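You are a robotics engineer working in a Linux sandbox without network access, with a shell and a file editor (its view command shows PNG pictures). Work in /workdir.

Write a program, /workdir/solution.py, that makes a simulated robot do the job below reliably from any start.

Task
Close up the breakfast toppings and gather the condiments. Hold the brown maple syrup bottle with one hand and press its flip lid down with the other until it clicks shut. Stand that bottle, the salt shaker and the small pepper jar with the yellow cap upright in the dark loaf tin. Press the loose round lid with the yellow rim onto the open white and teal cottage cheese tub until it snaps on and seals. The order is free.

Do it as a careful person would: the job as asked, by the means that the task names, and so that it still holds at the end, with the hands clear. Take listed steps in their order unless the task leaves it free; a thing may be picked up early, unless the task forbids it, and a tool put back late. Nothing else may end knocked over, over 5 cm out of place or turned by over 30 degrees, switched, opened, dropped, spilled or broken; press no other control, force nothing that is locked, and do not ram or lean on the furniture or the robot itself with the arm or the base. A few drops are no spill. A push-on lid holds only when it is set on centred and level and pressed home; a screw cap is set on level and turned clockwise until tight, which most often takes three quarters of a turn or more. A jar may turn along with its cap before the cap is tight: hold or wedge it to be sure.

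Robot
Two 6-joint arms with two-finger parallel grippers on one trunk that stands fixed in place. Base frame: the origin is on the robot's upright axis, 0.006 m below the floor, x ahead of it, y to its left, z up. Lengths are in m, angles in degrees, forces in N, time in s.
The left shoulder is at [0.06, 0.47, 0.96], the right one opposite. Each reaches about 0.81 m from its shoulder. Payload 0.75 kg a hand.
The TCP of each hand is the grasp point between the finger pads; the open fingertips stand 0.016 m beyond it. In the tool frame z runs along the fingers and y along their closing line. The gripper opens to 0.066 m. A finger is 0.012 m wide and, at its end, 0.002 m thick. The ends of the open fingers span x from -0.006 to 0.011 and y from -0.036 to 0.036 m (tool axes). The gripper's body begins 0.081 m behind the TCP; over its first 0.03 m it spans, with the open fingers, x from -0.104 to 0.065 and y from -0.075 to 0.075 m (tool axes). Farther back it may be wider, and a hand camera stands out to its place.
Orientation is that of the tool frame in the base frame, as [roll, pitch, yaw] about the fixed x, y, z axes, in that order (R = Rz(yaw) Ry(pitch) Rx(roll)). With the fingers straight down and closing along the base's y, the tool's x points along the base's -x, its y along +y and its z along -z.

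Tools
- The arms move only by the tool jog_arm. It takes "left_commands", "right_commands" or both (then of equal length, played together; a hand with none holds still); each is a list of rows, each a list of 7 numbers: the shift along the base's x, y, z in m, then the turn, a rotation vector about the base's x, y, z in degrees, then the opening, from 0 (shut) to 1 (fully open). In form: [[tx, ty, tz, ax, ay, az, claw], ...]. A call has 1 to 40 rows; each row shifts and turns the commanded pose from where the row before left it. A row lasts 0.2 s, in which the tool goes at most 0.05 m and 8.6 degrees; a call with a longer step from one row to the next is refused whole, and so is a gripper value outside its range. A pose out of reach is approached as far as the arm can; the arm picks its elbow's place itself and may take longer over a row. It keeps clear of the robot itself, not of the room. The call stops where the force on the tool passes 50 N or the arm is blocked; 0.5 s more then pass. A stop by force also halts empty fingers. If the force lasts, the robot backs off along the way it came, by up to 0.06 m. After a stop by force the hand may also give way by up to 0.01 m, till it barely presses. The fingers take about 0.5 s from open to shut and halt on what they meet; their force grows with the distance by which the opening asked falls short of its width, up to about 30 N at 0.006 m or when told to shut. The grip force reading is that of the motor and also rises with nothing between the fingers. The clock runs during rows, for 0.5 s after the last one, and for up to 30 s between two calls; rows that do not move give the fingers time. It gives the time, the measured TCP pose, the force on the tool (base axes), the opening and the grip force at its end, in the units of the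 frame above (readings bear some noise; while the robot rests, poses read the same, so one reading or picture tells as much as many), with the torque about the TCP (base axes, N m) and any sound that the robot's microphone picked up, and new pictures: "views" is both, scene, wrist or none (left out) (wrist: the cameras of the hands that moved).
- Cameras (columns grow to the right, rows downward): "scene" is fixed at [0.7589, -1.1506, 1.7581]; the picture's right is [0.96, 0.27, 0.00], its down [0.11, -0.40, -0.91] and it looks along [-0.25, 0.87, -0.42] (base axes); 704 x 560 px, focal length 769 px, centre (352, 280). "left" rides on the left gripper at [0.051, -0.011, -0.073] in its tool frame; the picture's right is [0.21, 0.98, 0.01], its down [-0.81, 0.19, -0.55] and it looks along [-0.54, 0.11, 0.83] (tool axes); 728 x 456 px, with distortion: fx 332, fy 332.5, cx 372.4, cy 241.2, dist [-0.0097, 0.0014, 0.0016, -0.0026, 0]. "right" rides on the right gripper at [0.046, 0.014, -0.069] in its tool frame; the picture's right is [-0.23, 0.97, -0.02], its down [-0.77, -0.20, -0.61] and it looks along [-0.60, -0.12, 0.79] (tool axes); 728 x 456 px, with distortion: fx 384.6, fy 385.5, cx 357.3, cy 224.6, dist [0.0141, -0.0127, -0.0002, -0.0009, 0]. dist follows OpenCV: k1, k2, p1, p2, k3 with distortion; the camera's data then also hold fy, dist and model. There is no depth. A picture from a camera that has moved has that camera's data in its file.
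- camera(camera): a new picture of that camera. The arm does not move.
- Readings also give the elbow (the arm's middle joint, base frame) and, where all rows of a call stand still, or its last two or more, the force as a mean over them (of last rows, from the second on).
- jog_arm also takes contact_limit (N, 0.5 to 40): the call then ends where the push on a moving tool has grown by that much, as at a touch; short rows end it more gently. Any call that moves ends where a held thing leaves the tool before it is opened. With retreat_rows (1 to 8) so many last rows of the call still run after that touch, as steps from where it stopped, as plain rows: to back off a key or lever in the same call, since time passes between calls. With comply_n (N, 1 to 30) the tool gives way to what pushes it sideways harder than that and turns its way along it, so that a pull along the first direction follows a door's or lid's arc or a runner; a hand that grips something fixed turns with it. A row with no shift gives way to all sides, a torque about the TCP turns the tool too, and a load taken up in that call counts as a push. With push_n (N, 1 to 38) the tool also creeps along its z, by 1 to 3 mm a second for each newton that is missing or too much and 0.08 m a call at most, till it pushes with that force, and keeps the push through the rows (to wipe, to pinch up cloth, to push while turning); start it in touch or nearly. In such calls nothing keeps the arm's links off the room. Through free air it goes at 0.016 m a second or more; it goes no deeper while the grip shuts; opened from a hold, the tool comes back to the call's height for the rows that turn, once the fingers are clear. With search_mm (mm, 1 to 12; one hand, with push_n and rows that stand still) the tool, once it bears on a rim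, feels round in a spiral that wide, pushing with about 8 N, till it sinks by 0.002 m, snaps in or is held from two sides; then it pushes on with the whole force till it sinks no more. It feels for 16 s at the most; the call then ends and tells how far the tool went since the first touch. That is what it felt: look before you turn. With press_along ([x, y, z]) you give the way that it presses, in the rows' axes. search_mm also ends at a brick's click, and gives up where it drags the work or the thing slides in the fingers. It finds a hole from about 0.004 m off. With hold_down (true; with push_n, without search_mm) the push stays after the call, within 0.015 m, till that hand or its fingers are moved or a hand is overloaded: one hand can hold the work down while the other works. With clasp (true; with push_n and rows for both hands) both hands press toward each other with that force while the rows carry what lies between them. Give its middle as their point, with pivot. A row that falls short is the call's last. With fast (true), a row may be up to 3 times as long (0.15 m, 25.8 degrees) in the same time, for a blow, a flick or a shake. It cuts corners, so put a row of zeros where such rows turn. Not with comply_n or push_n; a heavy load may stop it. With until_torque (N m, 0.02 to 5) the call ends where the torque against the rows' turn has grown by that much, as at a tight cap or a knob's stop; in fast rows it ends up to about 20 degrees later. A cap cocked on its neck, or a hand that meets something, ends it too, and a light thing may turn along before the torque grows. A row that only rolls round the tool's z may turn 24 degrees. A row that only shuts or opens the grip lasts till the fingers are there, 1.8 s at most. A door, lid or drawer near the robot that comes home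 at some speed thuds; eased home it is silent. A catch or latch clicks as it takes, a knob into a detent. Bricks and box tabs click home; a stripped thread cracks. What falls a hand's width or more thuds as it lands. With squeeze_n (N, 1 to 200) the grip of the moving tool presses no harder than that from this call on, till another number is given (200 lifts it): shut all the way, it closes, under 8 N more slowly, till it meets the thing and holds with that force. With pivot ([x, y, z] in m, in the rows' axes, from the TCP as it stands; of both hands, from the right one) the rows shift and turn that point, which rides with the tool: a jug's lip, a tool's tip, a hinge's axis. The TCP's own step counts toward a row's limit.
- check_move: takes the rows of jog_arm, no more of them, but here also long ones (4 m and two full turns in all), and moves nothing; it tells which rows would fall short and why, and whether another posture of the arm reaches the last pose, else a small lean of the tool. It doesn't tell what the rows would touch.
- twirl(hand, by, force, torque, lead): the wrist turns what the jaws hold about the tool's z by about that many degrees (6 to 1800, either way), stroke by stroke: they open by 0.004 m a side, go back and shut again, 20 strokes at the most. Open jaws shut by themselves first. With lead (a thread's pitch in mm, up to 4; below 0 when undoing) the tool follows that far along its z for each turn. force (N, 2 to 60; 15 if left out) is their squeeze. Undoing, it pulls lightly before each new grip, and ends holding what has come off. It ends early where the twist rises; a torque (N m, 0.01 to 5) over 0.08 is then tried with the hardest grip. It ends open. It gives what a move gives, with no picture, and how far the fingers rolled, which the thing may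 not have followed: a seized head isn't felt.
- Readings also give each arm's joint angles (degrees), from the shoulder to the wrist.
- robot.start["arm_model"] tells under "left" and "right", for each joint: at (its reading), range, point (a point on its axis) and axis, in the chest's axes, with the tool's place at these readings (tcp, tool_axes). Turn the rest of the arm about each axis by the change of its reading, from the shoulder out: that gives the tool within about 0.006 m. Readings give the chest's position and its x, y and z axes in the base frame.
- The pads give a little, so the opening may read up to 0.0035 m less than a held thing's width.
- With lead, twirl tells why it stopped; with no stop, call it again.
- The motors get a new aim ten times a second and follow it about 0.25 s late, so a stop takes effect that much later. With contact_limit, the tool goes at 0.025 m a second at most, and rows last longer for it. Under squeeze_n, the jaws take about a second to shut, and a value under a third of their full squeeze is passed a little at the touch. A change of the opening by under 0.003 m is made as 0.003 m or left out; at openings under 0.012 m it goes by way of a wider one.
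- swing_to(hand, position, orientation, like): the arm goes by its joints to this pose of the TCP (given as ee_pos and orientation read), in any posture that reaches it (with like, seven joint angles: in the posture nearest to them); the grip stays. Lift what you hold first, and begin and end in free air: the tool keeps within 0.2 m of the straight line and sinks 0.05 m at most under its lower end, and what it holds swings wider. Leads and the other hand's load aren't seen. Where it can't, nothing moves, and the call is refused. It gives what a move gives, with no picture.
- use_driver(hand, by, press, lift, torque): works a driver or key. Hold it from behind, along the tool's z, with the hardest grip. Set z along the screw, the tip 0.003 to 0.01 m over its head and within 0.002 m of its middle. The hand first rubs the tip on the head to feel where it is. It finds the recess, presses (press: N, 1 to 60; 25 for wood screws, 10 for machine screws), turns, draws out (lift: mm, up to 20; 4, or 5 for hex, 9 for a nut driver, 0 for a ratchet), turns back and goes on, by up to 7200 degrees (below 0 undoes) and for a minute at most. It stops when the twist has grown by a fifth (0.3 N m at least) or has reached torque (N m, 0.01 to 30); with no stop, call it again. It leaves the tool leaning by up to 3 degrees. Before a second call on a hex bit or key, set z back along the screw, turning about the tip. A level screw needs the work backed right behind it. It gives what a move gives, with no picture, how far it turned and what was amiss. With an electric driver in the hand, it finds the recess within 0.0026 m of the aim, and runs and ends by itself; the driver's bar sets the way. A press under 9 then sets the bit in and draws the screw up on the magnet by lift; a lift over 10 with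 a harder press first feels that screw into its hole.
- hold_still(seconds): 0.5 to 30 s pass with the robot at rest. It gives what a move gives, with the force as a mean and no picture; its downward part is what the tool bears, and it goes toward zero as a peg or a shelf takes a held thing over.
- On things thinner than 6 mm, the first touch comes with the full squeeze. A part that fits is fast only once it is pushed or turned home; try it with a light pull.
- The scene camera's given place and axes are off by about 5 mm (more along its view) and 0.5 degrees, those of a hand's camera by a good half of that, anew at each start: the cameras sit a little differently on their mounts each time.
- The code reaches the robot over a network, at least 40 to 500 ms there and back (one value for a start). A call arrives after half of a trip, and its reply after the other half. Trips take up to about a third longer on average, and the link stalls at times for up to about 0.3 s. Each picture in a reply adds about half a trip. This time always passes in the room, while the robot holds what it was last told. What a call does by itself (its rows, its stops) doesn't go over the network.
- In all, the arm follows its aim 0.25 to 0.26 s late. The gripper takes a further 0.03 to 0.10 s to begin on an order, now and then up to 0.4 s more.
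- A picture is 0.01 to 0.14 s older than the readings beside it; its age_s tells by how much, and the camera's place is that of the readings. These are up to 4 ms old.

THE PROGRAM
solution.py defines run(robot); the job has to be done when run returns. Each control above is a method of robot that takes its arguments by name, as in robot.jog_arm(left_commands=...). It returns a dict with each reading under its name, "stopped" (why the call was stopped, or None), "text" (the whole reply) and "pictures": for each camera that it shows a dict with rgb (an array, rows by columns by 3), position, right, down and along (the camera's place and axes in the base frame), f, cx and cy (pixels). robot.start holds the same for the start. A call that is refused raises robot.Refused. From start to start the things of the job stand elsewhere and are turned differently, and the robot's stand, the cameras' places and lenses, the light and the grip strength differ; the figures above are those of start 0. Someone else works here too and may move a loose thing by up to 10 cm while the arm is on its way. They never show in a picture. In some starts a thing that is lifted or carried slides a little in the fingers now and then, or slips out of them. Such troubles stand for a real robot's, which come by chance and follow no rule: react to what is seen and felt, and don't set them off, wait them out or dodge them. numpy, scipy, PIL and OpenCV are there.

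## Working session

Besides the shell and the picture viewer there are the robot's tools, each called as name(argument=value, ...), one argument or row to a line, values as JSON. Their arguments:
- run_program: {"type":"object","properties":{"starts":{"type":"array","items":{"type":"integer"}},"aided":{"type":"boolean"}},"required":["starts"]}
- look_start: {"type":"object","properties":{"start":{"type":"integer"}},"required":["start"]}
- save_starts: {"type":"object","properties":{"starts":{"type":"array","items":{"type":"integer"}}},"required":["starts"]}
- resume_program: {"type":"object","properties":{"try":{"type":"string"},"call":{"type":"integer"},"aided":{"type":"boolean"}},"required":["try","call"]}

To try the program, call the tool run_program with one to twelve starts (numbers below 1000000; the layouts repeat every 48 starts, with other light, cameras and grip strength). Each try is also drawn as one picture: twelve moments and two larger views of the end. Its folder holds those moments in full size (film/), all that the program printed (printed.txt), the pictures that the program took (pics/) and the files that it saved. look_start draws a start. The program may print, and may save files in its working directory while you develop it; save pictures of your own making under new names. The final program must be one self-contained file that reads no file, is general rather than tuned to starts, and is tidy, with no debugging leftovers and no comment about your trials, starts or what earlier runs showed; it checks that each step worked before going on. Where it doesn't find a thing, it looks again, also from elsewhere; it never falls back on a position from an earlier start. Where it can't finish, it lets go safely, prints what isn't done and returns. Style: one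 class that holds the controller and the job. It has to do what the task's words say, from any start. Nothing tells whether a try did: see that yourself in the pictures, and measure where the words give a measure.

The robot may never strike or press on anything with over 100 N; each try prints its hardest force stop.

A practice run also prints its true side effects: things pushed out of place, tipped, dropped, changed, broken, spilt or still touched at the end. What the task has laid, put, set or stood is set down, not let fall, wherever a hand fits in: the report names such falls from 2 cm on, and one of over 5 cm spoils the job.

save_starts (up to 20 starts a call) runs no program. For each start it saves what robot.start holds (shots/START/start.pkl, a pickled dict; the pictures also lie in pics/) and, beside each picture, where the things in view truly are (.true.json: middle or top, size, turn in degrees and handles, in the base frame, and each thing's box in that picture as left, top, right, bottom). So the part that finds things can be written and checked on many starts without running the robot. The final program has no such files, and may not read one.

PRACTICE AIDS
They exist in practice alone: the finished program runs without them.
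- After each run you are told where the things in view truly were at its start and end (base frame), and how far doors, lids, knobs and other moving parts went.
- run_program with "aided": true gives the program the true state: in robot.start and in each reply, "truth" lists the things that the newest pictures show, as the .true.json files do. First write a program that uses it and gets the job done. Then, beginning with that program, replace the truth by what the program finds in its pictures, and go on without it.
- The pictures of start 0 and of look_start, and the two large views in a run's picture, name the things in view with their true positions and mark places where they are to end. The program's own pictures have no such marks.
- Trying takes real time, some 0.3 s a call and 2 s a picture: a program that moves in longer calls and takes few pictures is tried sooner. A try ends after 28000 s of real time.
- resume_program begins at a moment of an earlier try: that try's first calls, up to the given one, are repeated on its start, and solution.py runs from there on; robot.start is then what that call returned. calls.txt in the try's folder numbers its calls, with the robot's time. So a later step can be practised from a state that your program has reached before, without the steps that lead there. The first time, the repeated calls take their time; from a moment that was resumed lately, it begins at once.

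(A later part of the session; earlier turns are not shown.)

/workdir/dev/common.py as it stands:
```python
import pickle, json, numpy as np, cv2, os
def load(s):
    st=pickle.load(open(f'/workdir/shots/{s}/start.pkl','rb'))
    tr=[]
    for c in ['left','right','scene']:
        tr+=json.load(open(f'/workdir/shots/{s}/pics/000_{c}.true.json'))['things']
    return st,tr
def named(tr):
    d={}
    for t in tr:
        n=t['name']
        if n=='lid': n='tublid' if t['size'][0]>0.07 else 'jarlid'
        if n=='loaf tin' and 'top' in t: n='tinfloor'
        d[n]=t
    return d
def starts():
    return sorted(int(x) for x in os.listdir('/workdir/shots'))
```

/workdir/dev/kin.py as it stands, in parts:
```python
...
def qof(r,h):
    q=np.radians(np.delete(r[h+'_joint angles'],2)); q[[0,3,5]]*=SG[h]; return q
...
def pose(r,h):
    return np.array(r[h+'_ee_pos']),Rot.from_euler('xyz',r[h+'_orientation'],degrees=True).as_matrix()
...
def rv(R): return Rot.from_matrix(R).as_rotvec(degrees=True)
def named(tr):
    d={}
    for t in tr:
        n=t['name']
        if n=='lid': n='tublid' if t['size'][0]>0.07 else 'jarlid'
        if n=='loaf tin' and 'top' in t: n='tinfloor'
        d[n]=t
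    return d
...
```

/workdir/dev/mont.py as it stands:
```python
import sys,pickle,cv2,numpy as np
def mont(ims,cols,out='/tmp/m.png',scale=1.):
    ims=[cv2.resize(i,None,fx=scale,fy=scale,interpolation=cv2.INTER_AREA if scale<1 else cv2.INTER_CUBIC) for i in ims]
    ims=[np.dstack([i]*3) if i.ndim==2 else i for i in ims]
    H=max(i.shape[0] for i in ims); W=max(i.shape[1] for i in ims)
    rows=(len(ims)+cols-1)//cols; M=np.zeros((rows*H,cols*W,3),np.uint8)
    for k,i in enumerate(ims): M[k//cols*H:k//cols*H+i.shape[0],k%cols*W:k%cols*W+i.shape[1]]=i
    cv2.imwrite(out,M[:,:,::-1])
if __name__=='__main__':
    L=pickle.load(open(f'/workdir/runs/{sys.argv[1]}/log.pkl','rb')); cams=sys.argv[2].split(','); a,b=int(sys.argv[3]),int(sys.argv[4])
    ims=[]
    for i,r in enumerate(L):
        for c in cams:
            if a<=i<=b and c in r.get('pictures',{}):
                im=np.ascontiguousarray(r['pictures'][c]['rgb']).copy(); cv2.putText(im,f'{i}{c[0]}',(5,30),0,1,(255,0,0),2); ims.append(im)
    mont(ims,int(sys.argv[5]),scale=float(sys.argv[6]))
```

View /tmp/m.png

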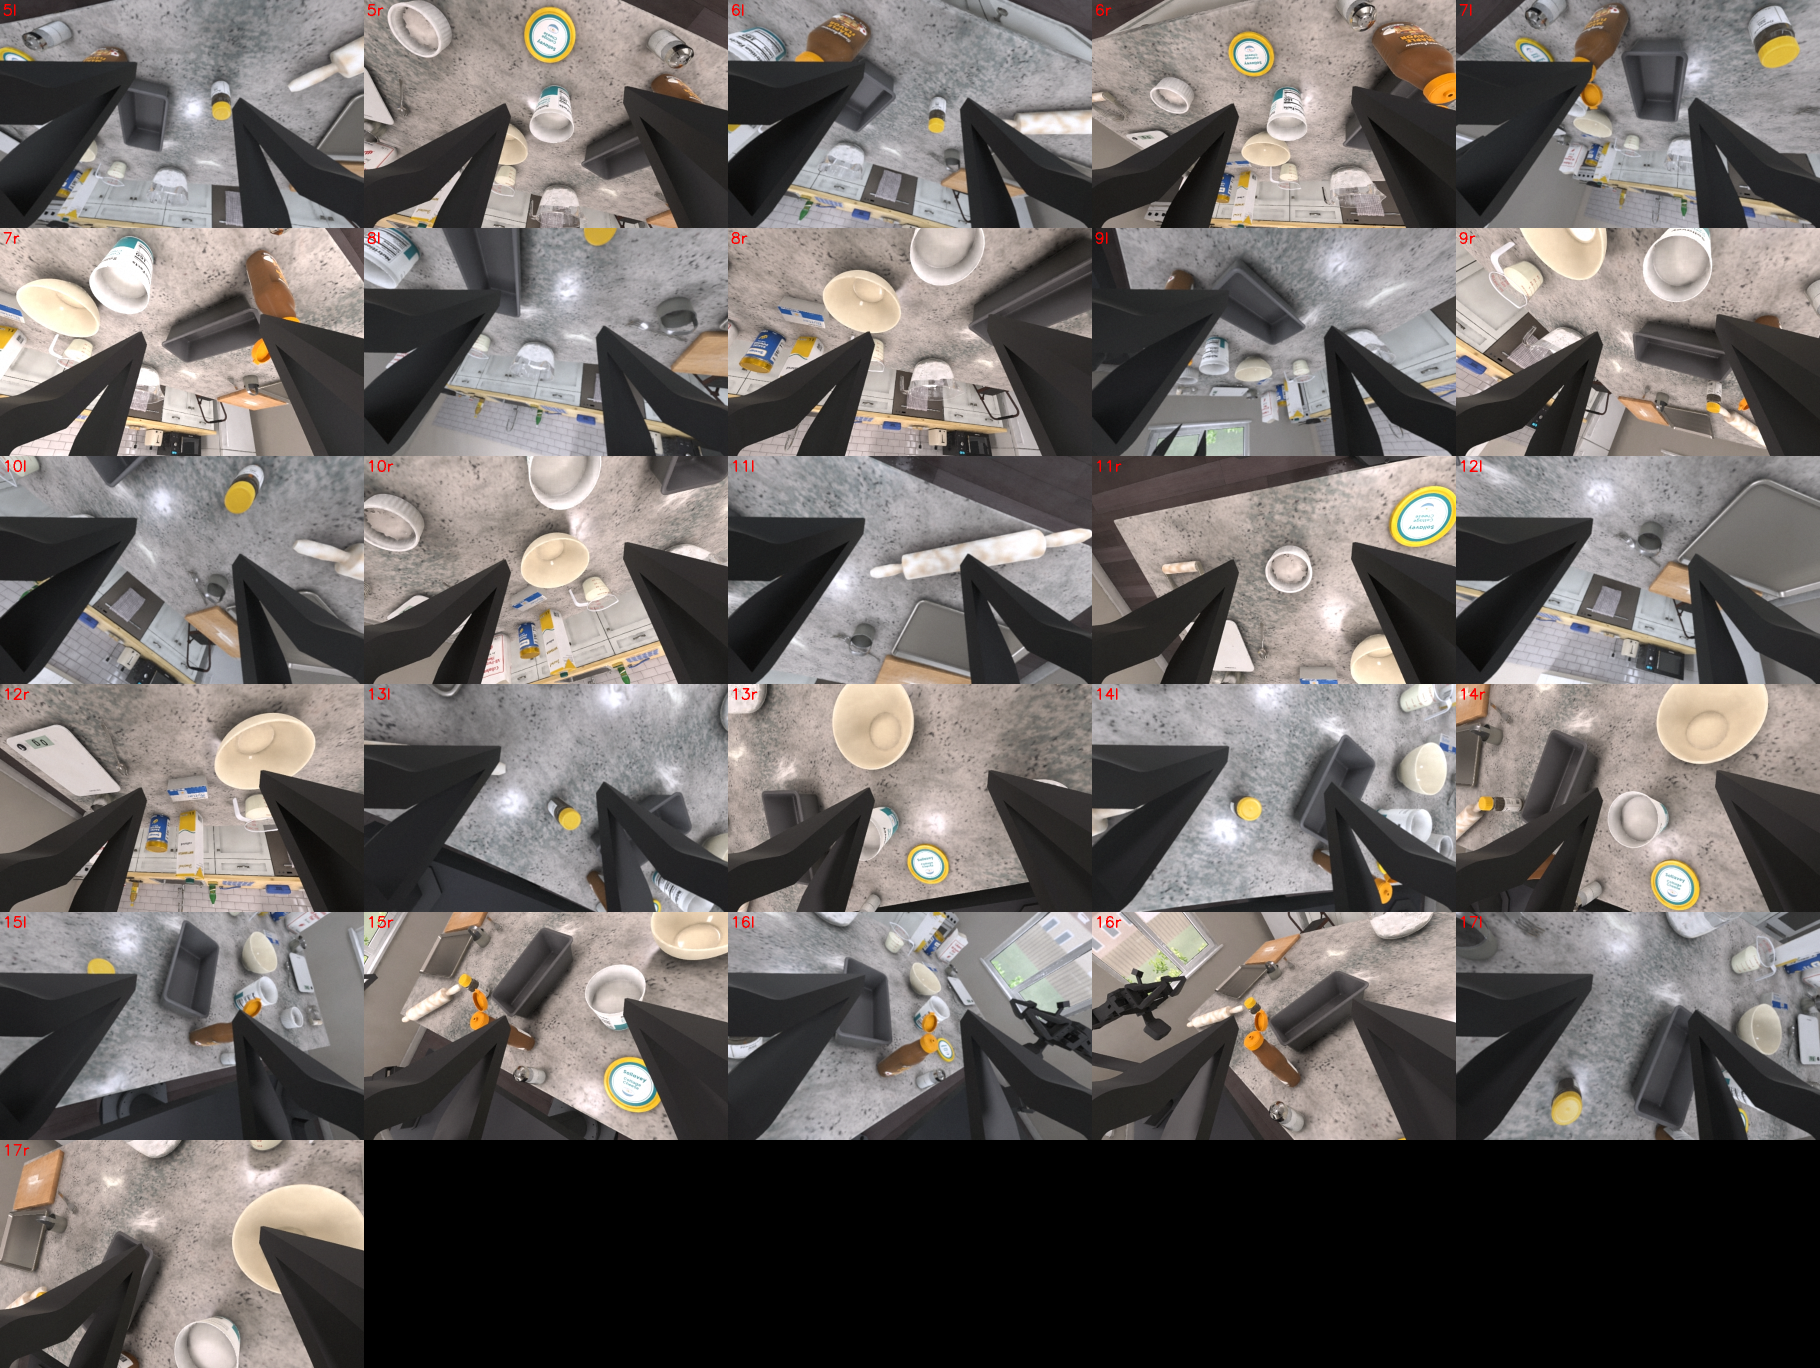

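```bash
cd /workdir/dev && cat > vis.py <<'EOF'
import numpy as np, cv2, pickle, time
from kin import *
from scipy.optimize import least_squares
from scipy.sparse import lil_matrix
np.set_printoptions(precision=4,suppress=True,linewidth=180)
class Cam:
    def __init__(s,pic):
        s.rgb=pic['rgb']; s.p=np.array(pic['position'],float)
        s.R=Rot.from_matrix(np.array([pic['right'],pic['down'],pic['along']]).T).as_matrix()
        s.K=np.array([[pic['f'],0,pic['cx']-.5],[0,pic.get('fy',pic['f']),pic['cy']-.5],[0,0,1]]); s.D=np.array(pic.get('dist',np.zeros(5)),float)
        s.p0,s.R0=s.p.copy(),s.R.copy()
    def proj(s,P):
        c=(np.asarray(P)-s.p)@s.R; z=np.maximum(c[...,2],1e-3); x,y=np.clip(c[...,0]/z,-1.8,1.8),np.clip(c[...,1]/z,-1.3,1.3)
        k1,k2,p1,p2,k3=s.D; r=x*x+y*y; k=1+r*(k1+r*k2)
        return np.stack([s.K[0,0]*(x*k+2*p1*x*y+p2*(r+2*x*x))+s.K[0,2],s.K[1,1]*(y*k+p1*(r+2*y*y)+2*p2*x*y)+s.K[1,2]],-1)
    def dirs(s,uv):
        n=cv2.undistortPoints(np.asarray(uv,float).reshape(-1,1,2),s.K,s.D).reshape(-1,2); return np.c_[n,np.ones(len(n))]
    def ground(s,uv,z):
        d=s.dirs(uv)@s.R.T; return s.p+d*((z-s.p[2])/d[:,2])[:,None]
    def top(s,z,x0,x1,y0,y1,res):
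        X,Y=np.meshgrid(np.arange(x0,x1,res),np.arange(y0,y1,res),indexing='ij')
        uv=s.proj(np.stack([X,Y,np.full_like(X,z)],-1)).astype(np.float32)
        return cv2.remap(s.rgb,uv,None,cv2.INTER_LINEAR)
def feats(c,z,res=.0012,rng=.45):
    x0,y0=max(c.p[0]-rng,.18),max(c.p[1]-rng,-1.1)
    im=c.top(z,x0,min(c.p[0]+rng,1.1),y0,min(c.p[1]+rng,1.1),res); g=cv2.cvtColor(im,cv2.COLOR_RGB2GRAY)
    m=cv2.erode((cv2.medianBlur(g,9)>60).astype(np.uint8),np.ones((11,11)))
    sift=cv2.SIFT_create(2500,contrastThreshold=.012,enable_precise_upscale=True)
    kp=list({k.pt:k for k in sift.detect(g,m)}.values())
    for k in kp: k.angle=0
    kp,c.des=sift.compute(g,kp)
    c.xy=np.array([(x0+k.pt[1]*res,y0+k.pt[0]*res) for k in kp]).reshape(-1,2)
    d=(np.c_[c.xy,np.full(len(kp),z)]-c.p)@c.R; c.d=d/np.linalg.norm(d,axis=1)[:,None]
def match(a,b,rad=.09):
    if len(a.xy)<10 or len(b.xy)<10: return None
    D=(a.des**2).sum(1)[:,None]+(b.des**2).sum(1)-2*a.des@b.des.T
    D[np.hypot(a.xy[:,None,0]-b.xy[:,0],a.xy[:,None,1]-b.xy[:,1])>rad]=1e6
    j=D.argmin(1); t=np.partition(D,1,axis=1)[:,:2]; i=np.flatnonzero((t[:,0]<.6*t[:,1])&(t[:,0]<80000)&(D.argmin(0)[j]==np.arange(len(j))))
    if len(i)<15: return None
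    H,m=cv2.findHomography(a.xy[i],b.xy[j[i]],cv2.RANSAC,.0015)
    if H is None or m.sum()<15: return None
    i=i[m.ravel()>0]; return i,j[i]
EOF
cat > ba1.py <<'EOF'
import sys
from vis import *
def solve(run):
    L=pickle.load(open(f'/workdir/runs/{run}/log.pkl','rb')); T=named(L[0]['truth']); z=T['dairy tub']['foot_top_z'][0]
    C=[]
    for i,r in enumerate(L):
        for h,p in r.get('pictures',{}).items():
            if h=='scene' and i>0: continue
            c=Cam(p); c.h=h; c.r=r; c.i=i
            if h=='scene': feats(c,z,.002,2)
            else: feats(c,z)
            C.append(c)
    M=[]
    for a in range(len(C)):
        for b in range(a):
            m=match(C[a],C[b])
            if m: 
                k=np.random.permutation(len(m[0]))[:50]; M.append((a,b,m[0][k],m[1][k],len(m[0])))
    n=np.zeros(len(C),int)
    for a,b,_,_,k in M: n[a]+=k;n[b]+=k
    A=np.concatenate([[a]*len(i) for a,b,i,j,_ in M]);B=np.concatenate([[b]*len(i) for a,b,i,j,_ in M])
    dA=np.vstack([C[a].d[i] for a,b,i,j,_ in M]);dB=np.vstack([C[b].d[j] for a,b,i,j,_ in M])
    P0=np.array([c.p0 for c in C]);R0=np.array([c.R0 for c in C])
    w=np.array([[1/.005]*3+[1/.009]*3 if c.h=='scene' else [1/.02]*3+[1/.1]*3 for c in C])
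    def f(x):
        x=x.reshape(-1,6); P=P0+x[:,:3]; R=Rot.from_rotvec(x[:,3:]).as_matrix()@R0
        def g(I,d):
            d=np.einsum('nij,nj->ni',R[I],d); return P[I]+d*((z-P[I,2])/d[:,2])[:,None]
        X=(g(A,dA)+g(B,dB))/2
        def e(I,d):
            v=np.einsum('nji,nj->ni',R[I],X-P[I]); return (v[:,:2]/v[:,2:]-d[:,:2]/d[:,2:])*700
        return np.r_[np.c_[e(A,dA),e(B,dB)].ravel(),(x*w).ravel()]
    x=np.zeros(6*len(C))
    for it in range(7):
        r0=f(x); J=np.array([(f(x+1e-6*e)-r0)/1e-6 for e in np.eye(len(x))],np.float32).T
        W=np.ones(len(r0)); 
        if it>1: W[:4*len(A)]=1/np.sqrt(1+r0[:4*len(A)]**2)
        J=(J*W[:,None]); x-=np.linalg.solve(J.T@J,J.T@(r0*W))
    print('rms',np.median(np.abs(f(x)[:4*len(A)])))
    x=x.reshape(-1,6); out=[]
    for c,xx,k in zip(C,x,n):
        c.p=c.p0+xx[:3]; c.R=Rot.from_rotvec(xx[3:]).as_matrix()@c.R0; c.n=k
    for h in ['scene','left','right']:
      for c,xx in zip(C,x):
        if c.h!=h: continue
        if h=='scene': print('scene',c.n,xx[:3]*1e3,np.degrees(xx[3:])); continue
        if c.n<30 or c.i in(2,3,4): continue
        p,R=pose(c.r,h); dR=c.R@c.R0.T; pt=c.p+dR@(p-c.p0); Rt=dR@R; q=qof(c.r,h)
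        print(c.i,h[0],c.n,'q',np.degrees(q).round(0),'tcp',((pt-p)*1e3).round(1),'rot',rv(dR).round(1),'tool',(R.T@(pt-p)*1e3).round(1),(R.T@rv(dR)).round(1))
        out.append(dict(h=h,i=c.i,q=q,p=p,R=R,pt=pt,Rt=Rt,n=c.n,F=c.r[h+'_contact_force'],M=c.r[h+'_moment'],cmd=c.r.get('cmd',{}).get(h)))
    pickle.dump(out,open(f'/workdir/runs/{run}/true.pkl','wb'))
    return C,z,T
if __name__=='__main__':
    C,z,T=solve(sys.argv[1])
    ims=np.array([c.top(z,.1,1,-.9,.9,.0015) for c in C if c.n>30 and c.h!='scene']).astype(np.float32); ims[ims.max(3)<55]=np.nan
    im=np.nan_to_num(np.nanmean(ims,0)).astype(np.uint8)
    for t in T.values():
        if 'centre' in t: cv2.drawMarker(im,(int((t['centre'][1]+.9)/.0015),int((t['centre'][0]-.1)/.0015)),(255,0,0))
    cv2.imwrite('/tmp/m.png',im[::-1,::-1,::-1])
EOF
time python3 ba1.py 005_start18 2>&1 | grep -v Warn; time python3 ba1.py 005_start1 2>&1 | grep -v Warn
```

```text
  im=np.nan_to_num(np.nanmean(ims,0)).astype(np.uint8)
rms 0.14642192337143978
scene 1547 [-0.5615  3.3719  1.791 ] [-0.1704 -0.0572 -0.0543]
0 l 7235 q [-60.  11.  62.  -0. 108. -60.] tcp [-0.   1.2 -0.7] rot [ 3.3 -1.7 -0.1] tool [0.  1.2 0.8] [-3.3 -1.7  0. ]
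1 l 6239 q [-15. -18.  95.  -1. 104. -16.] tcp [-3.5  1.2  1.4] rot [ 3.9  1.  -0.4] tool [ 3.5  1.2 -1.3] [-3.9  1.   0.3]
5 l 8665 q [-43.  -9.  88.   0.  96. -13.] tcp [-1.1  4.5 -0.3] rot [ 4.  -0.8 -0.5] tool [ 3.2  3.4 -0. ] [-3.8  1.3  0.8]
6 l 7334 q [-63.  -4.  83.   9.  96. -61.] tcp [1.5 1.1 0.6] rot [ 3.2 -2.  -0.2] tool [-1.6  1.1 -0.3] [-3.2 -1.9  0.8]
7 l 8801 q [-48.  -4.  85.   0.  79.  -3.] tcp [-1.2  5.3 -3.5] rot [ 4.  -1.2 -0.6] tool [5.5 3.  1.6] [-3.3  2.   1.8]
8 l 7196 q [-29.   5.  75.  -2.  81.   1.] tcp [-4.9  2.3 -3.1] rot [ 4.2  0.1 -0.6] tool [ 6.1 -0.5  1.1] [-3.1  2.2  1.7]
9 l 6681 q [-29.   5.  74.  -2.  82.  51.] tcp [-2.9  5.8 -2.8] rot [ 4.4 -0.  -0.5] tool [ 6.7 -2.3  0.8] [-0.6  4.1  1.6]
10 l 6114 q [-29.   5.  75.  -1.  80. -49.] tcp [-3.5 -1.3 -2.5] rot [ 3.9  0.  -0.7] tool [4.2 0.5 1.6] [-3.4 -1.   1.8]
11 l 4829 q [  1. -15.  98.  -1. 107.   0.] tcp [-4.9 -0.4  3.4] rot [ 3.6  2.  -0.8] tool [ 5.5 -0.4 -2.4] [-3.7  2.   0.1]
12 l 2359 q [-10.   3.  80.   2.  77. -10.] tcp [-5.9 -2.  -1.7] rot [ 3.9  1.4 -0.7] tool [ 6.2 -2.  -0.3] [-3.4  1.4  1.9]
13 l 6696 q [-12.   0.  84.   7.  70. 147.] tcp [1.3 2.9 1.4] rot [ 4.2  0.7 -0.5] tool [ 2.7 -2.2 -0.6] [3.5 0.6 2.3]
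14 l 8096 q [-20.  -3.  94.  -4.  47. 166.] tcp [ 1.7 -0.5 -2. ] rot [ 4.2  0.1 -1.2] tool [ 0.1 -0.2  2.6] [ 2.5 -1.   3.4]
15 l 9461 q [-39. -30. 123.   9.  30. 150.] tcp [ 3.8  0.3 -1.5] rot [ 4.  -1.3 -0.9] tool [ 1.1 -2.1  3.3] [ 1.8 -0.7  3.9]
16 l 6044 q [ -41.  -29.  134. -144.    6.  -55.] tcp [ -2.3 -10.2   7.5] rot [ 1.2 -3.7 -3. ] tool [ 4.9 11.1  4.1] [-2.8  0.9  3.9]
17 l 5001 q [-21.  14.  75.  -3.  43. 165.] tcp [ 0.5 -2.4 -2.6] rot [ 4.2 -0.  -1. ] tool [-1.6  1.5  2.8] [ 2.3 -1.   3.5]
18 l 6469 q [-26.  -6.  88.  -0.  80.  89.] tcp [ 0.3  7.5 -1.4] rot [ 4.4 -0.1 -0.6] tool [ 6.9 -3.1  0.4] [1.8 3.7 1.8]
19 l 6343 q [-15. -18.  95.  -1. 103. -15.] tcp [-3.7  0.9  1.1] rot [ 3.9  1.  -0.4] tool [ 3.7  0.9 -1.1] [-3.9  1.   0.4]
0 r 6205 q [ 60.  21.  46.   0. 114.  60.] tcp [ 1.9 -7.5 -1.6] rot [-2.2  0.1  1.4] tool [-1.9 -7.5  1.7] [ 2.2  0.1 -1.4]
1 r 4416 q [ 15. -18.  95.   1. 104.  16.] tcp [-2.4 -4.2 -2.3] rot [-1.8  1.5  1.7] tool [ 2.4 -4.2  2.3] [ 1.8  1.5 -1.6]
5 r 5955 q [42. -9. 88.  0. 96. 13.] tcp [ 2.5 -6.8 -2.6] rot [-2.4  0.5  1.7] tool [ 1.4 -7.2  2.4] [ 1.6  1.7 -1.8]
6 r 5024 q [63. -4. 84. -9. 96. 61.] tcp [ 3.1 -7.5 -1.9] rot [-2.5 -0.1  1.4] tool [-2.6 -7.5  2.4] [ 2.2 -0.1 -1.8]
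7 r 5279 q [48. -4. 85. -0. 79.  3.] tcp [ 3.9 -6.6 -4.6] rot [-2.7 -0.   1.6] tool [ 3.4 -7.5  3.6] [ 1.3  1.9 -2.2]
8 r 4270 q [29.  5. 75.  2. 81. -2.] tcp [ 0.5 -5.2 -5.1] rot [-2.6  0.8  1.7] tool [ 3.8 -4.8  3.9] [ 1.2  2.  -2.2]
9 r 6299 q [ 29.   5.  74.   2.  83. -51.] tcp [ 3.2 -3.6 -4. ] rot [-2.6  0.7  1.6] tool [ 3.8 -2.9  4. ] [-0.7  2.2 -2.1]
10 r 3115 q [29.  5. 75.  1. 80. 49.] tcp [-2.5 -4.5 -5.7] rot [-2.6  0.8  1.6] tool [ 1.9 -6.3  3.9] [ 2.3  0.4 -2.1]
11 r 3692 q [ -1. -15.  98.   1. 107.  -1.] tcp [-3.  -1.8 -0.3] rot [-1.1  1.8  1.8] tool [ 2.9 -1.8  0.8] [ 1.4  1.9 -1.5]
12 r 1852 q [ 9.  3. 81. -2. 77.  9.] tcp [-3.  -2.5 -4.6] rot [-2.2  1.6  1.6] tool [ 4.4 -2.6  3.3] [ 1.6  1.7 -2.3]
13 r 5060 q [  12.    1.   83.   -7.   70. -147.] tcp [ 1.2  3.3 -3.6] rot [-2.4  1.6  1.4] tool [-1.7 -3.   3.7] [-2.  -0.9 -2.4]
14 r 5917 q [  20.   -4.   94.    3.   48. -166.] tcp [ 0.7  4.5 -5.3] rot [-2.9  0.9  1.7] tool [-2.9 -3.1  5.5] [-1.2 -1.6 -2.8]
15 r 6601 q [  40.  -31.  123.  -10.   31. -149.] tcp [ 2.8  3.2 -5.2] rot [-3.3 -0.1  1. ] tool [-2.4 -0.3  6.2] [-1.3 -1.4 -2.9]
16 r 6339 q [ 42. -29. 133. 142.   4.  57.] tcp [-1.  11.8  4.1] rot [-1.2 -2.7  2.1] tool [  2.1 -10.5   6.5] [ 1.8  0.6 -3.1]
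17 r 5509 q [  21.   14.   74.    4.   43. -165.] tcp [ 0.3  5.2 -5.4] rot [-3.1  0.7  1.5] tool [-3.8 -3.5  5.4] [-1.2 -1.6 -2.8]
18 r 6465 q [ 26.  -6.  88.   0.  81. -89.] tcp [ 3.8 -1.5 -3.4] rot [-2.5  0.9  1.7] tool [ 3.  -1.6  4.1] [-1.9  1.3 -2.1]
19 r 4466 q [ 16. -18.  95.   1. 104.  15.] tcp [-2.  -4.1 -2.4] rot [-1.7  1.4  1.8] tool [ 2.  -4.1  2.4] [ 1.7  1.4 -1.7]
  im=np.nan_to_num(np.nanmean(ims,0)).astype(np.uint8)
rms 0.18108798875688392
scene 2874 [-1.0377  5.4208  3.7081] [-0.18    0.236   0.0543]
0 l 4251 q [ -0. -19.  91.   0. 109.   0.] tcp [ 4.9 -3.3 -0.4] rot [-0.2 -2.5  0.9] tool [-4.9 -3.3  0.3] [ 0.2 -2.5 -0.9]
1 l 5333 q [-16. -16.  82.   0. 114. -16.] tcp [ 4.5 -5.8 -0.2] rot [-0.9 -2.3  0.8] tool [-4.5 -5.8  0.2] [ 0.9 -2.3 -0.8]
5 l 5649 q [-43.  -6.  74.   1. 108. -13.] tcp [ 1.9 -9.2  0.4] rot [-1.8 -1.7  0.8] tool [-6.2 -7.1  0.2] [ 0.6 -2.3 -0.9]
6 l 5403 q [-63.   0.  67.  10. 108. -60.] tcp [ -0.7 -10.3  -0. ] rot [-2.2 -1.1  0.4] tool [  0.6 -10.3  -0.2] [ 2.1 -1.1 -0.8]
7 l 2812 q [-49.   0.  70.   2.  91.  -4.] tcp [ 0.9 -9.7  2.7] rot [-2.  -1.4  0.8] tool [-7.9 -6.2 -0.2] [ 0.2 -2.4 -0.9]
8 l 3989 q [-30.   8.  59.  -0.  93.   0.] tcp [ 2.4 -7.1  3.3] rot [-1.6 -1.9  0.8] tool [-6.4 -5.  -1.2] [ 0.1 -2.4 -0.9]
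9 l 4291 q [-29.   9.  58.  -1.  93.  51.] tcp [ 2.5 -8.3  3.6] rot [-1.6 -2.   0.9] tool [-9.2  1.7 -1.2] [-1.9 -1.6 -0.9]
10 l 4453 q [-30.   9.  58.   0.  93. -50.] tcp [ 1.5 -6.6  3. ] rot [-1.6 -1.9  0.8] tool [ 0.4 -7.2 -1.3] [ 2.  -1.4 -0.9]
11 l 4384 q [ -0. -12.  85.  -0. 117.  -0.] tcp [ 4.7 -3.5 -1.9] rot [-0.1 -2.5  0.9] tool [-5.  -3.5  1. ] [ 0.2 -2.5 -0.8]
12 l 3584 q [-11.   6.  66.   4.  89. -10.] tcp [ 2.4 -4.9  3. ] rot [-0.8 -2.5  0.7] tool [-3.3 -4.9 -2. ] [ 0.5 -2.5 -0.9]
13 l 7122 q [-11.   3.  70.   5.  80. 149.] tcp [ 1.4 -7.5  4. ] rot [-1.1 -2.6  0.5] tool [ 0.4  8.1 -3. ] [-1.6  2.2 -1. ]
14 l 7545 q [-19.  -2.  82.  -5.  58. 167.] tcp [-0.9 -6.4  5.7] rot [-1.7 -2.1  0.9] tool [ 2.7  7.6 -3. ] [-0.8  2.5 -1.1]
15 l 4474 q [-39. -30. 113.   5.  40. 154.] tcp [-3.9 -7.8  5.8] rot [-2.4 -1.5  0.2] tool [ 2.3 10.  -2. ] [-1.3  2.3 -1. ]
16 l 3638 q [ -41.  -30.  124.  -34.    8. -165.] tcp [-2.1 -1.1  5.1] rot [-2.3 -1.1  1.4] tool [ 3.8  3.8 -1.7] [ 0.3  2.7 -1. ]
17 l 5999 q [-21.  16.  62.  -4.  54. 165.] tcp [-1.9 -6.   6.3] rot [-1.8 -2.1  0.8] tool [ 2.8  7.7 -3.6] [-0.9  2.5 -1.1]
18 l 5828 q [-27.  -4.  75.   0.  90.  89.] tcp [ 2.4 -8.9  3.2] rot [-1.5 -2.2  0.9] tool [-7.   6.7 -1.1] [-2.6 -0.1 -0.9]
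19 l 5459 q [-17. -14.  81.   0. 114. -16.] tcp [ 4.1 -5.7 -0.2] rot [-0.9 -2.3  0.9] tool [-4.1 -5.7  0.1] [ 0.9 -2.3 -0.9]
0 r 4766 q [  0. -19.  91.   0. 109.   0.] tcp [ 3.5 -5.2 -2.9] rot [-2.  -0.8  0.5] tool [-3.6 -5.2  2.9] [ 2.  -0.8 -0.5]
1 r 5629 q [ 16. -16.  82.  -0. 115.  16.] tcp [ 4.8 -4.8 -3.2] rot [-1.5 -1.3  0.3] tool [-4.8 -4.8  3.2] [ 1.5 -1.3 -0.3]
5 r 5836 q [ 43.  -6.  74.  -1. 108.  13.] tcp [ 6.7 -2.  -2.6] rot [-0.8 -1.9  0.4] tool [-4.6 -5.   3. ] [ 1.5 -1.2 -0.6]
6 r 5289 q [ 63.   0.  67. -10. 108.  60.] tcp [ 5.9 -2.3 -1.2] rot [-0.2 -2.   0.5] tool [-5.6 -2.3  2.2] [ 0.1 -2.  -0.5]
7 r 5088 q [49.  0. 70. -2. 91.  4.] tcp [ 6.5 -0.2 -1. ] rot [-0.6 -2.   0.5] tool [-3.9 -4.8  2.4] [ 1.6 -1.  -1.1]
8 r 5881 q [29.  8. 59.  0. 93. -1.] tcp [ 5.5 -1.7 -1.5] rot [-1.3 -1.7  0.4] tool [-3.1 -4.2  2.7] [ 1.7 -0.8 -1. ]
9 r 6450 q [ 29.   9.  58.   1.  94. -50.] tcp [ 5.1  0.9 -1.3] rot [-1.3 -1.6  0.4] tool [-1.3 -4.3  2.9] [ 1.6  0.8 -1. ]
10 r 6316 q [30.  9. 58. -0. 94. 50.] tcp [ 4.1 -3.4 -2.1] rot [-1.4 -1.7  0.3] tool [-4.5 -2.4  2.7] [ 0.6 -1.9 -1. ]
11 r 4769 q [  0. -12.  85.   0. 117.   0.] tcp [ 3.7 -5.  -3.8] rot [-1.9 -0.8  0.6] tool [-4.3 -5.   3.1] [ 2.  -0.8 -0.2]
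12 r 3538 q [11.  6. 66. -4. 89. 10.] tcp [ 4.2 -3.3 -1. ] rot [-2.  -1.2  0.6] tool [-3.6 -3.3  2.3] [ 1.7 -1.2 -1.2]
13 r 6376 q [  11.    3.   70.   -5.   80. -149.] tcp [ 1.4  1.5 -1.5] rot [-2.1 -0.9  0.6] tool [-0.  -1.6  2. ] [-1.2  1.4 -1.5]
14 r 6637 q [  20.   -2.   82.    4.   58. -166.] tcp [ 0.6  2.4 -1.9] rot [-2.  -1.3  0.6] tool [-0.7 -1.8  2.5] [-1.2  0.8 -2.1]
15 r 6082 q [  39.  -30.  112.   -5.   40. -154.] tcp [ 0.8  3.1 -0.4] rot [-1.5 -2.   0.7] tool [ 0.2 -2.3  2.2] [-0.4  0.9 -2.3]
16 r 4910 q [ 41. -30. 124.  34.   8. 166.] tcp [-1.8  4.8 -0.5] rot [-1.5 -2.   0.6] tool [-1.7 -4.3  2.2] [ 0.3  0.3 -2.6]
17 r 6268 q [  21.   16.   62.    4.   54. -164.] tcp [-0.4  3.4 -1.7] rot [-2.  -1.4  0.5] tool [-1.6 -2.9  2. ] [-1.   0.8 -2.1]
18 r 6891 q [ 26.  -4.  75.   0.  90. -89.] tcp [ 4.4  1.2 -1.6] rot [-1.5 -1.5  0.5] tool [ 0.8 -3.7  3. ] [ 0.7  1.7 -1.1]
19 r 5644 q [ 17. -15.  81.  -0. 114.  16.] tcp [ 4.6 -4.8 -3.1] rot [-1.5 -1.4  0.4] tool [-4.6 -4.8  3.1] [ 1.6 -1.4 -0.3]
real	0m49.325s
user	1m23.001s
sys	0m3.847s

real	0m43.770s
user	1m14.883s
sys	0m1.136s
```

View /tmp/m.png

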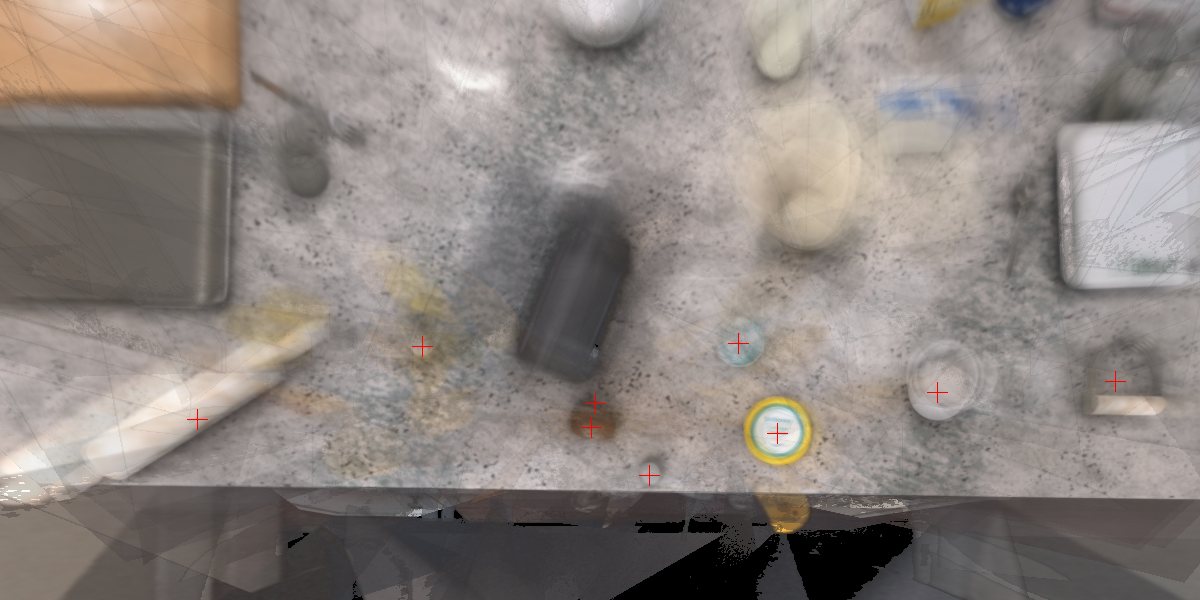

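```bash
cd /workdir/dev && cat > fit1.py <<'EOF'
from vis import *
def model(q,h,x):
    # x: 0:3 base shift,3:5 base tilt,5:11 offsets,11:17 mount,17:20 sag,20:22 lengths,22:25 twists
    p,R=fk(q,h); w=p-R[:,2]*L3-SH[h]
    r1=np.sin(q[1]+A1)*L1; r2=np.sin(q[1]+q[2])*L2; 
    R4=Rz(q[0])@Ry(q[1]+q[2])@Rz(q[3]); t4=np.cross(R[:,2],[0,0,-1])@R4[:,1]
    q=q+x[5:11]; q[1]+=x[17]*(r1+.6*r2)/.3; q[2]+=x[18]*r2/.3; q[4]+=x[19]*t4
    R0=Rx(x[3])@Ry(x[4])@Rz(q[0])@Rx(x[22]); e=SH[h]+x[:3]+R0@Ry(q[1]+A1)[:,2]*(L1+x[20])
    R2=R0@Ry(q[1]+q[2]); w=e+R2[:,2]*(L2+x[21])
    R=R2@Rz(q[3])@Rx(x[23])@Ry(q[4])@Rx(x[24])@Rz(q[5])
    return w+R@(np.array([0,0,L3])+x[11:14]),R@Rot.from_rotvec(x[14:17]).as_matrix()
for run in ['005_start1','005_start18']:
  D=pickle.load(open(f'/workdir/runs/{run}/true.pkl','rb'))
  for h in SH:
    d=[e for e in D if e['h']==h]
    for name,free in [('off+mount',list(range(3))+list(range(5,17))),('+tilt',range(17)),('+sag',list(range(3))+list(range(5,20))),('all',range(25))]:
        free=list(free)
        def f(y):
            x=np.zeros(25); x[free]=y; o=[]
            for e in d:
                p,R=model(e['q'],h,x); o+=[*((p-e['pt'])*1e3),*(rv(R@e['Rt'].T)*5)]
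            return np.r_[o,y*10]
        s=least_squares(f,np.zeros(len(free))); r=s.fun[:6*len(d)].reshape(-1,6); x=np.zeros(25); x[free]=s.x
        print(run,h,name,'rms',r[:,:3].std(0).round(2),(r[:,3:].std(0)/5).round(2))
        if name in('+sag','all'): print('    base',(x[:3]*1e3).round(1),np.degrees(x[3:5]).round(2),'off',np.degrees(x[5:11]).round(2),'mount',(x[11:14]*1e3).round(1),np.degrees(x[14:17]).round(2),'sag',np.degrees(x[17:20]).round(2),'len',(x[20:22]*1e3).round(1),'tw',np.degrees(x[22:]).round(2))
EOF
python3 fit1.py
```

```text
005_start1 left off+mount rms [0.39 0.24 0.46] [0.07 0.07 0.06]
005_start1 left +tilt rms [0.4  0.21 0.39] [0.05 0.06 0.06]
005_start1 left +sag rms [0.35 0.2  0.45] [0.07 0.07 0.06]
    base [-4.5 -4.1 -4.2] [0. 0.] off [ 0.01  0.14  0.25 -0.15 -2.22 -0.47] mount [-0.7  1.  -2.5] [-0.05  0.04 -0.47] sag [-0.13 -0.63 -0.07] len [0. 0.] tw [0. 0. 0.]
005_start1 left all rms [0.31 0.21 0.38] [0.04 0.05 0.06]
    base [-3.6 -4.2 -2.8] [-0.04 -0.24] off [ 0.03  0.12  0.06 -0.13 -2.31 -0.52] mount [-0.6  1.  -2.5] [-0.02  0.05 -0.52] sag [-0.01 -0.16 -0.1 ] len [-1.1  0. ] tw [-0.02  0.1   0.05]
005_start1 right off+mount rms [0.25 0.25 0.33] [0.08 0.06 0.05]
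005_start1 right +tilt rms [0.23 0.22 0.28] [0.04 0.05 0.05]
005_start1 right +sag rms [0.25 0.25 0.3 ] [0.08 0.06 0.05]
    base [ 0.8  0.4 -3.3] [0. 0.] off [ 0.61 -0.17  0.48 -2.03 -0.38 -0.24] mount [-2.  -1.9  1.7] [-0.08 -0.18 -0.24] sag [ 0.03 -0.71  0.07] len [0. 0.] tw [0. 0. 0.]
005_start1 right all rms [0.15 0.18 0.27] [0.03 0.04 0.05]
    base [ 0.2  0.5 -2.2] [-0.11  0.23] off [ 0.55 -0.27  0.08 -1.96 -0.41 -0.22] mount [-2.  -1.9  1.6] [-0.1  -0.19 -0.22] sag [ 0.   -0.37  0.01] len [-0.9 -0.2] tw [-0.02 -0.1   0.05]
005_start18 left off+mount rms [0.36 0.47 0.5 ] [0.05 0.07 0.05]
005_start18 left +tilt rms [0.3  0.37 0.34] [0.05 0.04 0.04]
005_start18 left +sag rms [0.32 0.46 0.45] [0.06 0.06 0.05]
    base [ 4.4 -4.7 -3.9] [0. 0.] off [-1.14 -0.02  1.47  3.66  2.05  0.05] mount [ 4.4 -2.3 -2.9] [0.05 0.24 0.05] sag [ 0.08 -1.83  0.23] len [0. 0.] tw [0. 0. 0.]
005_start18 left all rms [0.17 0.23 0.27] [0.04 0.03 0.04]
    base [ 5.1 -3.6 -1.5] [ 0.26 -0.01] off [-1.08  0.03 -1.22  3.4   1.99  0.02] mount [ 4.2 -2.2 -3.1] [0.08 0.2  0.02] sag [ 0.08  0.9  -0.08] len [-1.7 -0.9] tw [0.1  0.04 0.03]
005_start18 right off+mount rms [0.34 0.42 0.36] [0.07 0.1  0.05]
005_start18 right +tilt rms [0.33 0.38 0.32] [0.06 0.05 0.05]
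005_start18 right +sag rms [0.25 0.41 0.38] [0.07 0.08 0.07]
    base [ 5.2  4.1 -1.9] [0. 0.] off [ 0.29 -0.17  1.14 -1.32  1.8  -0.81] mount [ 1.5 -3.5  0.5] [ 0.08  0.05 -0.81] sag [-0.01 -0.95  0.26] len [0. 0.] tw [0. 0. 0.]
005_start18 right all rms [0.23 0.21 0.3 ] [0.04 0.04 0.06]
    base [ 5.   4.1 -0.1] [-0.15  0.25] off [ 0.29 -0.28  0.55 -1.31  1.75 -0.86] mount [ 1.5 -3.6  0.3] [ 0.11  0.02 -0.86] sag [ 0.   -0.47  0.19] len [-1.5 -0.6] tw [0.03 0.1  0.  ]
```

```bash
cd /workdir/dev && cat > plat.py <<'EOF'
from vis import *
from common import load
from mont import mont
ims=[]
for s in [5,14,26,32,37,9]:
    st,tr=load(s); c=Cam(st['pictures']['scene']); im=cv2.convertScaleAbs(c.rgb,alpha=1.8)
    z=named(tr)['dairy tub']['foot_top_z'][0]
    def ln(a,b,col):
        P=c.proj(np.linspace(a,b,40)); 
        for p in P: cv2.circle(im,tuple(int(round(x)) for x in p),1,col,-1)
    ln([.18,-.6,.833],[.18,.6,.833],(255,0,0)); ln([.18,-.6,.833],[-.2,-.6,.833],(255,0,0));ln([.18,.6,.833],[-.2,.6,.833],(255,0,0))
    ln([.25,-.8,z],[.25,.8,z],(0,0,255))
    ims.append(im)
mont(ims,3,scale=.9)
EOF
python3 plat.py
```

```text
(no output)
```

View /tmp/m.png

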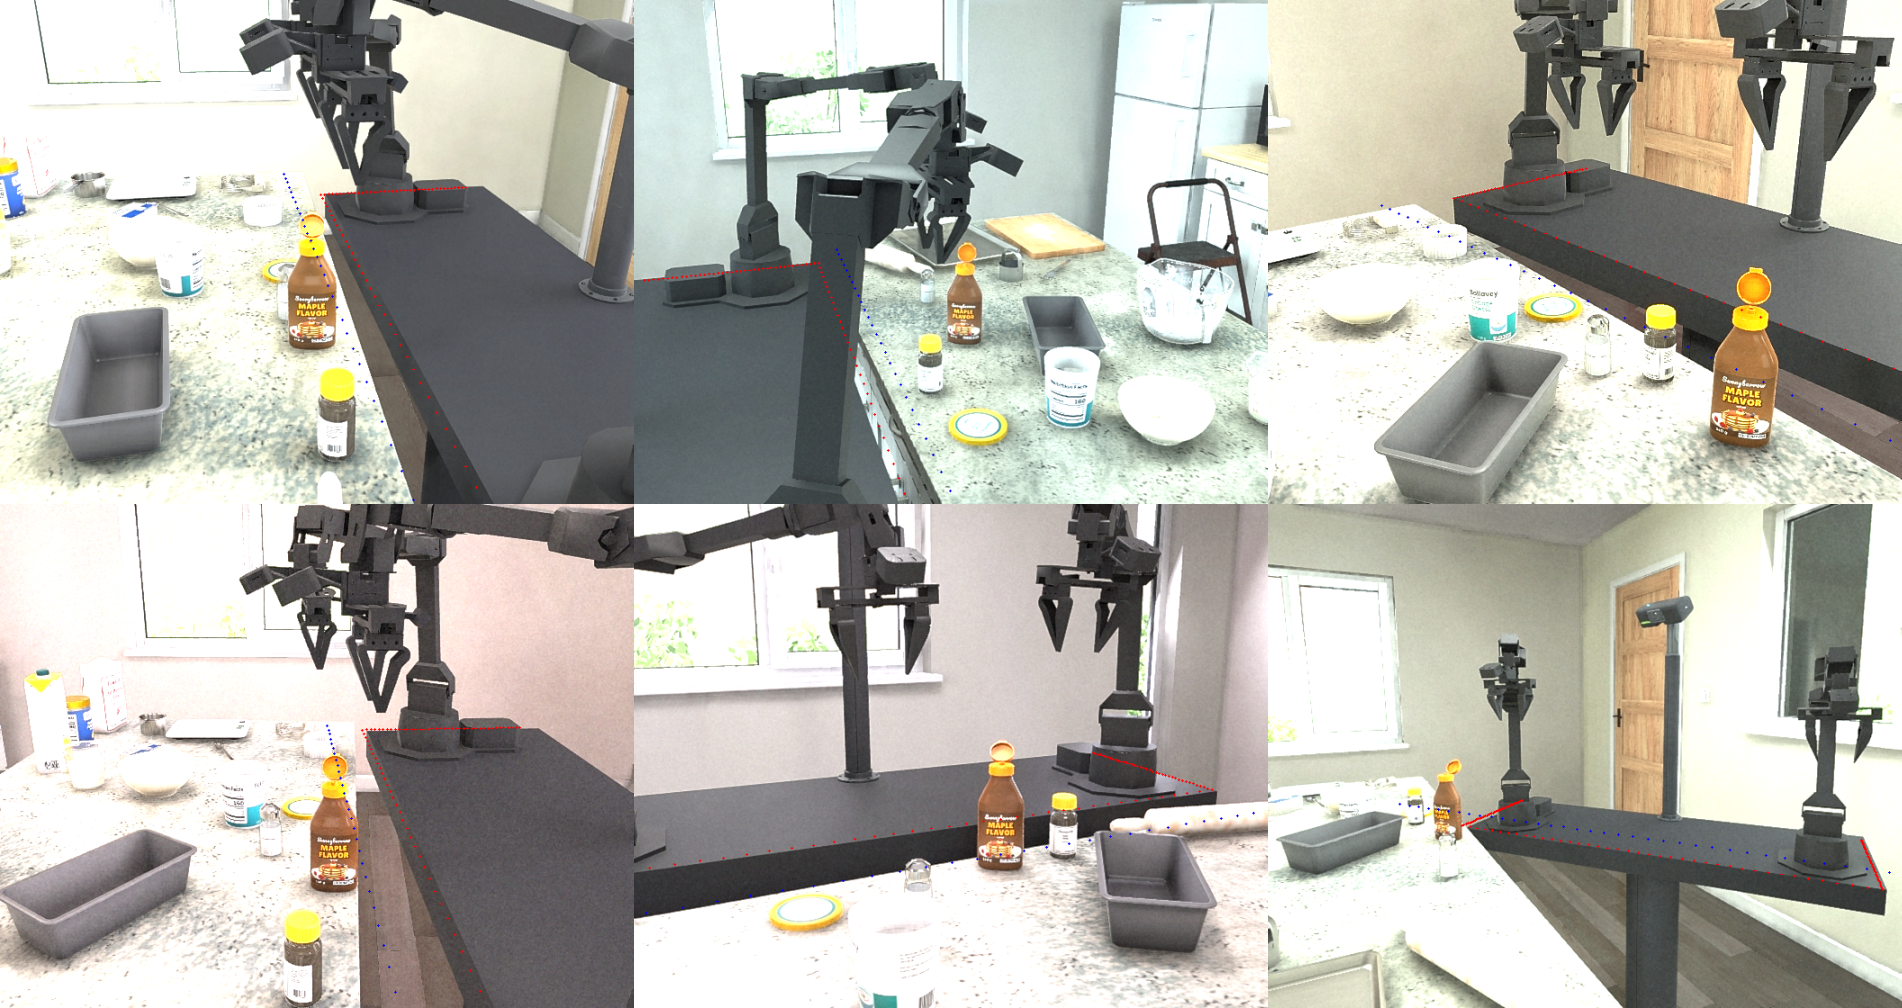

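```bash
cd /workdir/dev && cat > servo.py <<'EOF'
from vis import *
L=pickle.load(open('/workdir/runs/005_start1/log.pkl','rb'))
def jac(q,h):
    p,R=fk(q,h); return np.array([np.r_[(fk(q+1e-5*e,h)[0]-p),np.radians(rv(fk(q+1e-5*e,h)[1]@R.T))]/1e-5 for e in np.eye(6)]).T
np.set_printoptions(precision=1,floatmode='fixed',sign=' ')
for h in ['left']:
    qp=qof(L[0],h)
    for r in L[1:-1]:
        q=qof(r,h); qc=ik(*r['cmd'][h],h,q)
        tau=-jac(q,h).T@np.r_[r[h+'_contact_force'],r[h+'_moment']]
        print(np.degrees(q-qp).round(0).astype(int),np.degrees(qc-q),tau*[1,1,1,10,10,10]); qp=q
EOF
python3 servo.py
```

```text
[-16   3  -9   0   5 -16] [ 0.1  0.5 -0.4 -0.2  0.1 -0.1] [ -0.4  -0.4  -3.5  -2.0 -16.2  -0.8]
[ 0  0  0  0  0  0] [ 0.2  0.5 -0.4 -0.2  0.1 -0.1] [ -0.5  -0.3  -3.3  -3.2 -15.2  -0.3]
[ 0  0  0  0  0  0] [ 0.2  0.5 -0.4 -0.2  0.1 -0.1] [ -0.2  -0.4  -3.7  -1.1 -16.8  -0.8]
[ 0  0  0  0  0  0] [ 0.2  0.5 -0.4 -0.2  0.1 -0.1] [ -0.4  -0.7  -3.9  -2.1 -16.4  -0.8]
[-27  10  -8   1  -7   3] [ 0.2  0.6 -0.6 -0.2 -0.1  0.4] [ -0.3  -1.0  -4.3  -0.8 -27.8   0.3]
[-20   6  -7   8   1 -46] [ 0.5  0.2 -0.2 -0.5 -0.3  0.1] [ -0.1  -0.9  -3.7   3.6 -21.9  -0.7]
[ 14   0   3  -8 -18  56] [ 0.4 -1.3 -0.2 -0.4  0.1  0.4] [ 0.3 -0.5  2.8  0.3 24.8  0.1]
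[ 19   8 -11  -2   2   4] [ 0.2  0.6 -1.3 -0.1  0.8  0.3] [  0.7  -1.6  -5.4   2.3 -38.5   0.3]
[ 0  0 -1 -1  1 50] [-0.0  0.1 -0.6  0.5 -0.0 -0.2] [  0.1  -2.1  -5.6   0.3 -38.2   0.3]
[   0    0    0    1    0 -100] [ 0.2 -0.0 -0.3 -0.5  0.2  0.1] [-0.4  2.0  2.5 -1.5  9.6 -0.1]
[ 29 -21  27   0  24  49] [ 0.2 -1.2  0.5  0.1  0.3  0.3] [ 0.1 -0.5  3.9  0.1 28.2  0.8]
[-10  18 -20   4 -28 -10] [-0.1  0.3 -1.0  0.0  0.1 -0.2] [ -0.4  -1.5  -5.0   0.3 -37.3  -0.4]
[ -1  -3   4   2  -9 159] [-0.2 -2.5  1.3  0.5 -1.7 -0.4] [-0.0  0.7  5.4 -1.8 39.3 -0.0]
[ -8  -5  12 -10 -22  18] [-0.2 -2.3  1.0  0.3 -1.8 -0.2] [ 0.1  0.6  4.9  1.3 31.8 -0.1]
[-20 -28  30  10 -18 -13] [-0.2 -1.5  0.7  0.7 -1.5 -0.4] [-0.3  0.1  3.9 -2.1 20.9 -0.0]
[  -2    0   12  -39  -32 -319] [-0.0  0.1  0.7 -3.8 -1.7  3.8] [-0.2  1.8  2.4  0.3  6.2 -0.4]
[ 20  46 -63  30  46 330] [ 0.1 -0.5  0.7  0.3 -1.8 -0.2] [  0.7   0.2  -3.1   2.0 -27.6   0.5]
[ -5 -20  14   4  36 -76] [-0.3 -1.8  0.5  0.6 -0.5 -0.4] [-0.6  0.1  3.9 -3.8 32.8 -0.4]
[  10  -11    6    0   24 -105] [ 0.5 -1.3  0.3 -0.3  0.2  0.0] [ 0.3 -0.1  3.8  2.4 27.5 -0.6]
```

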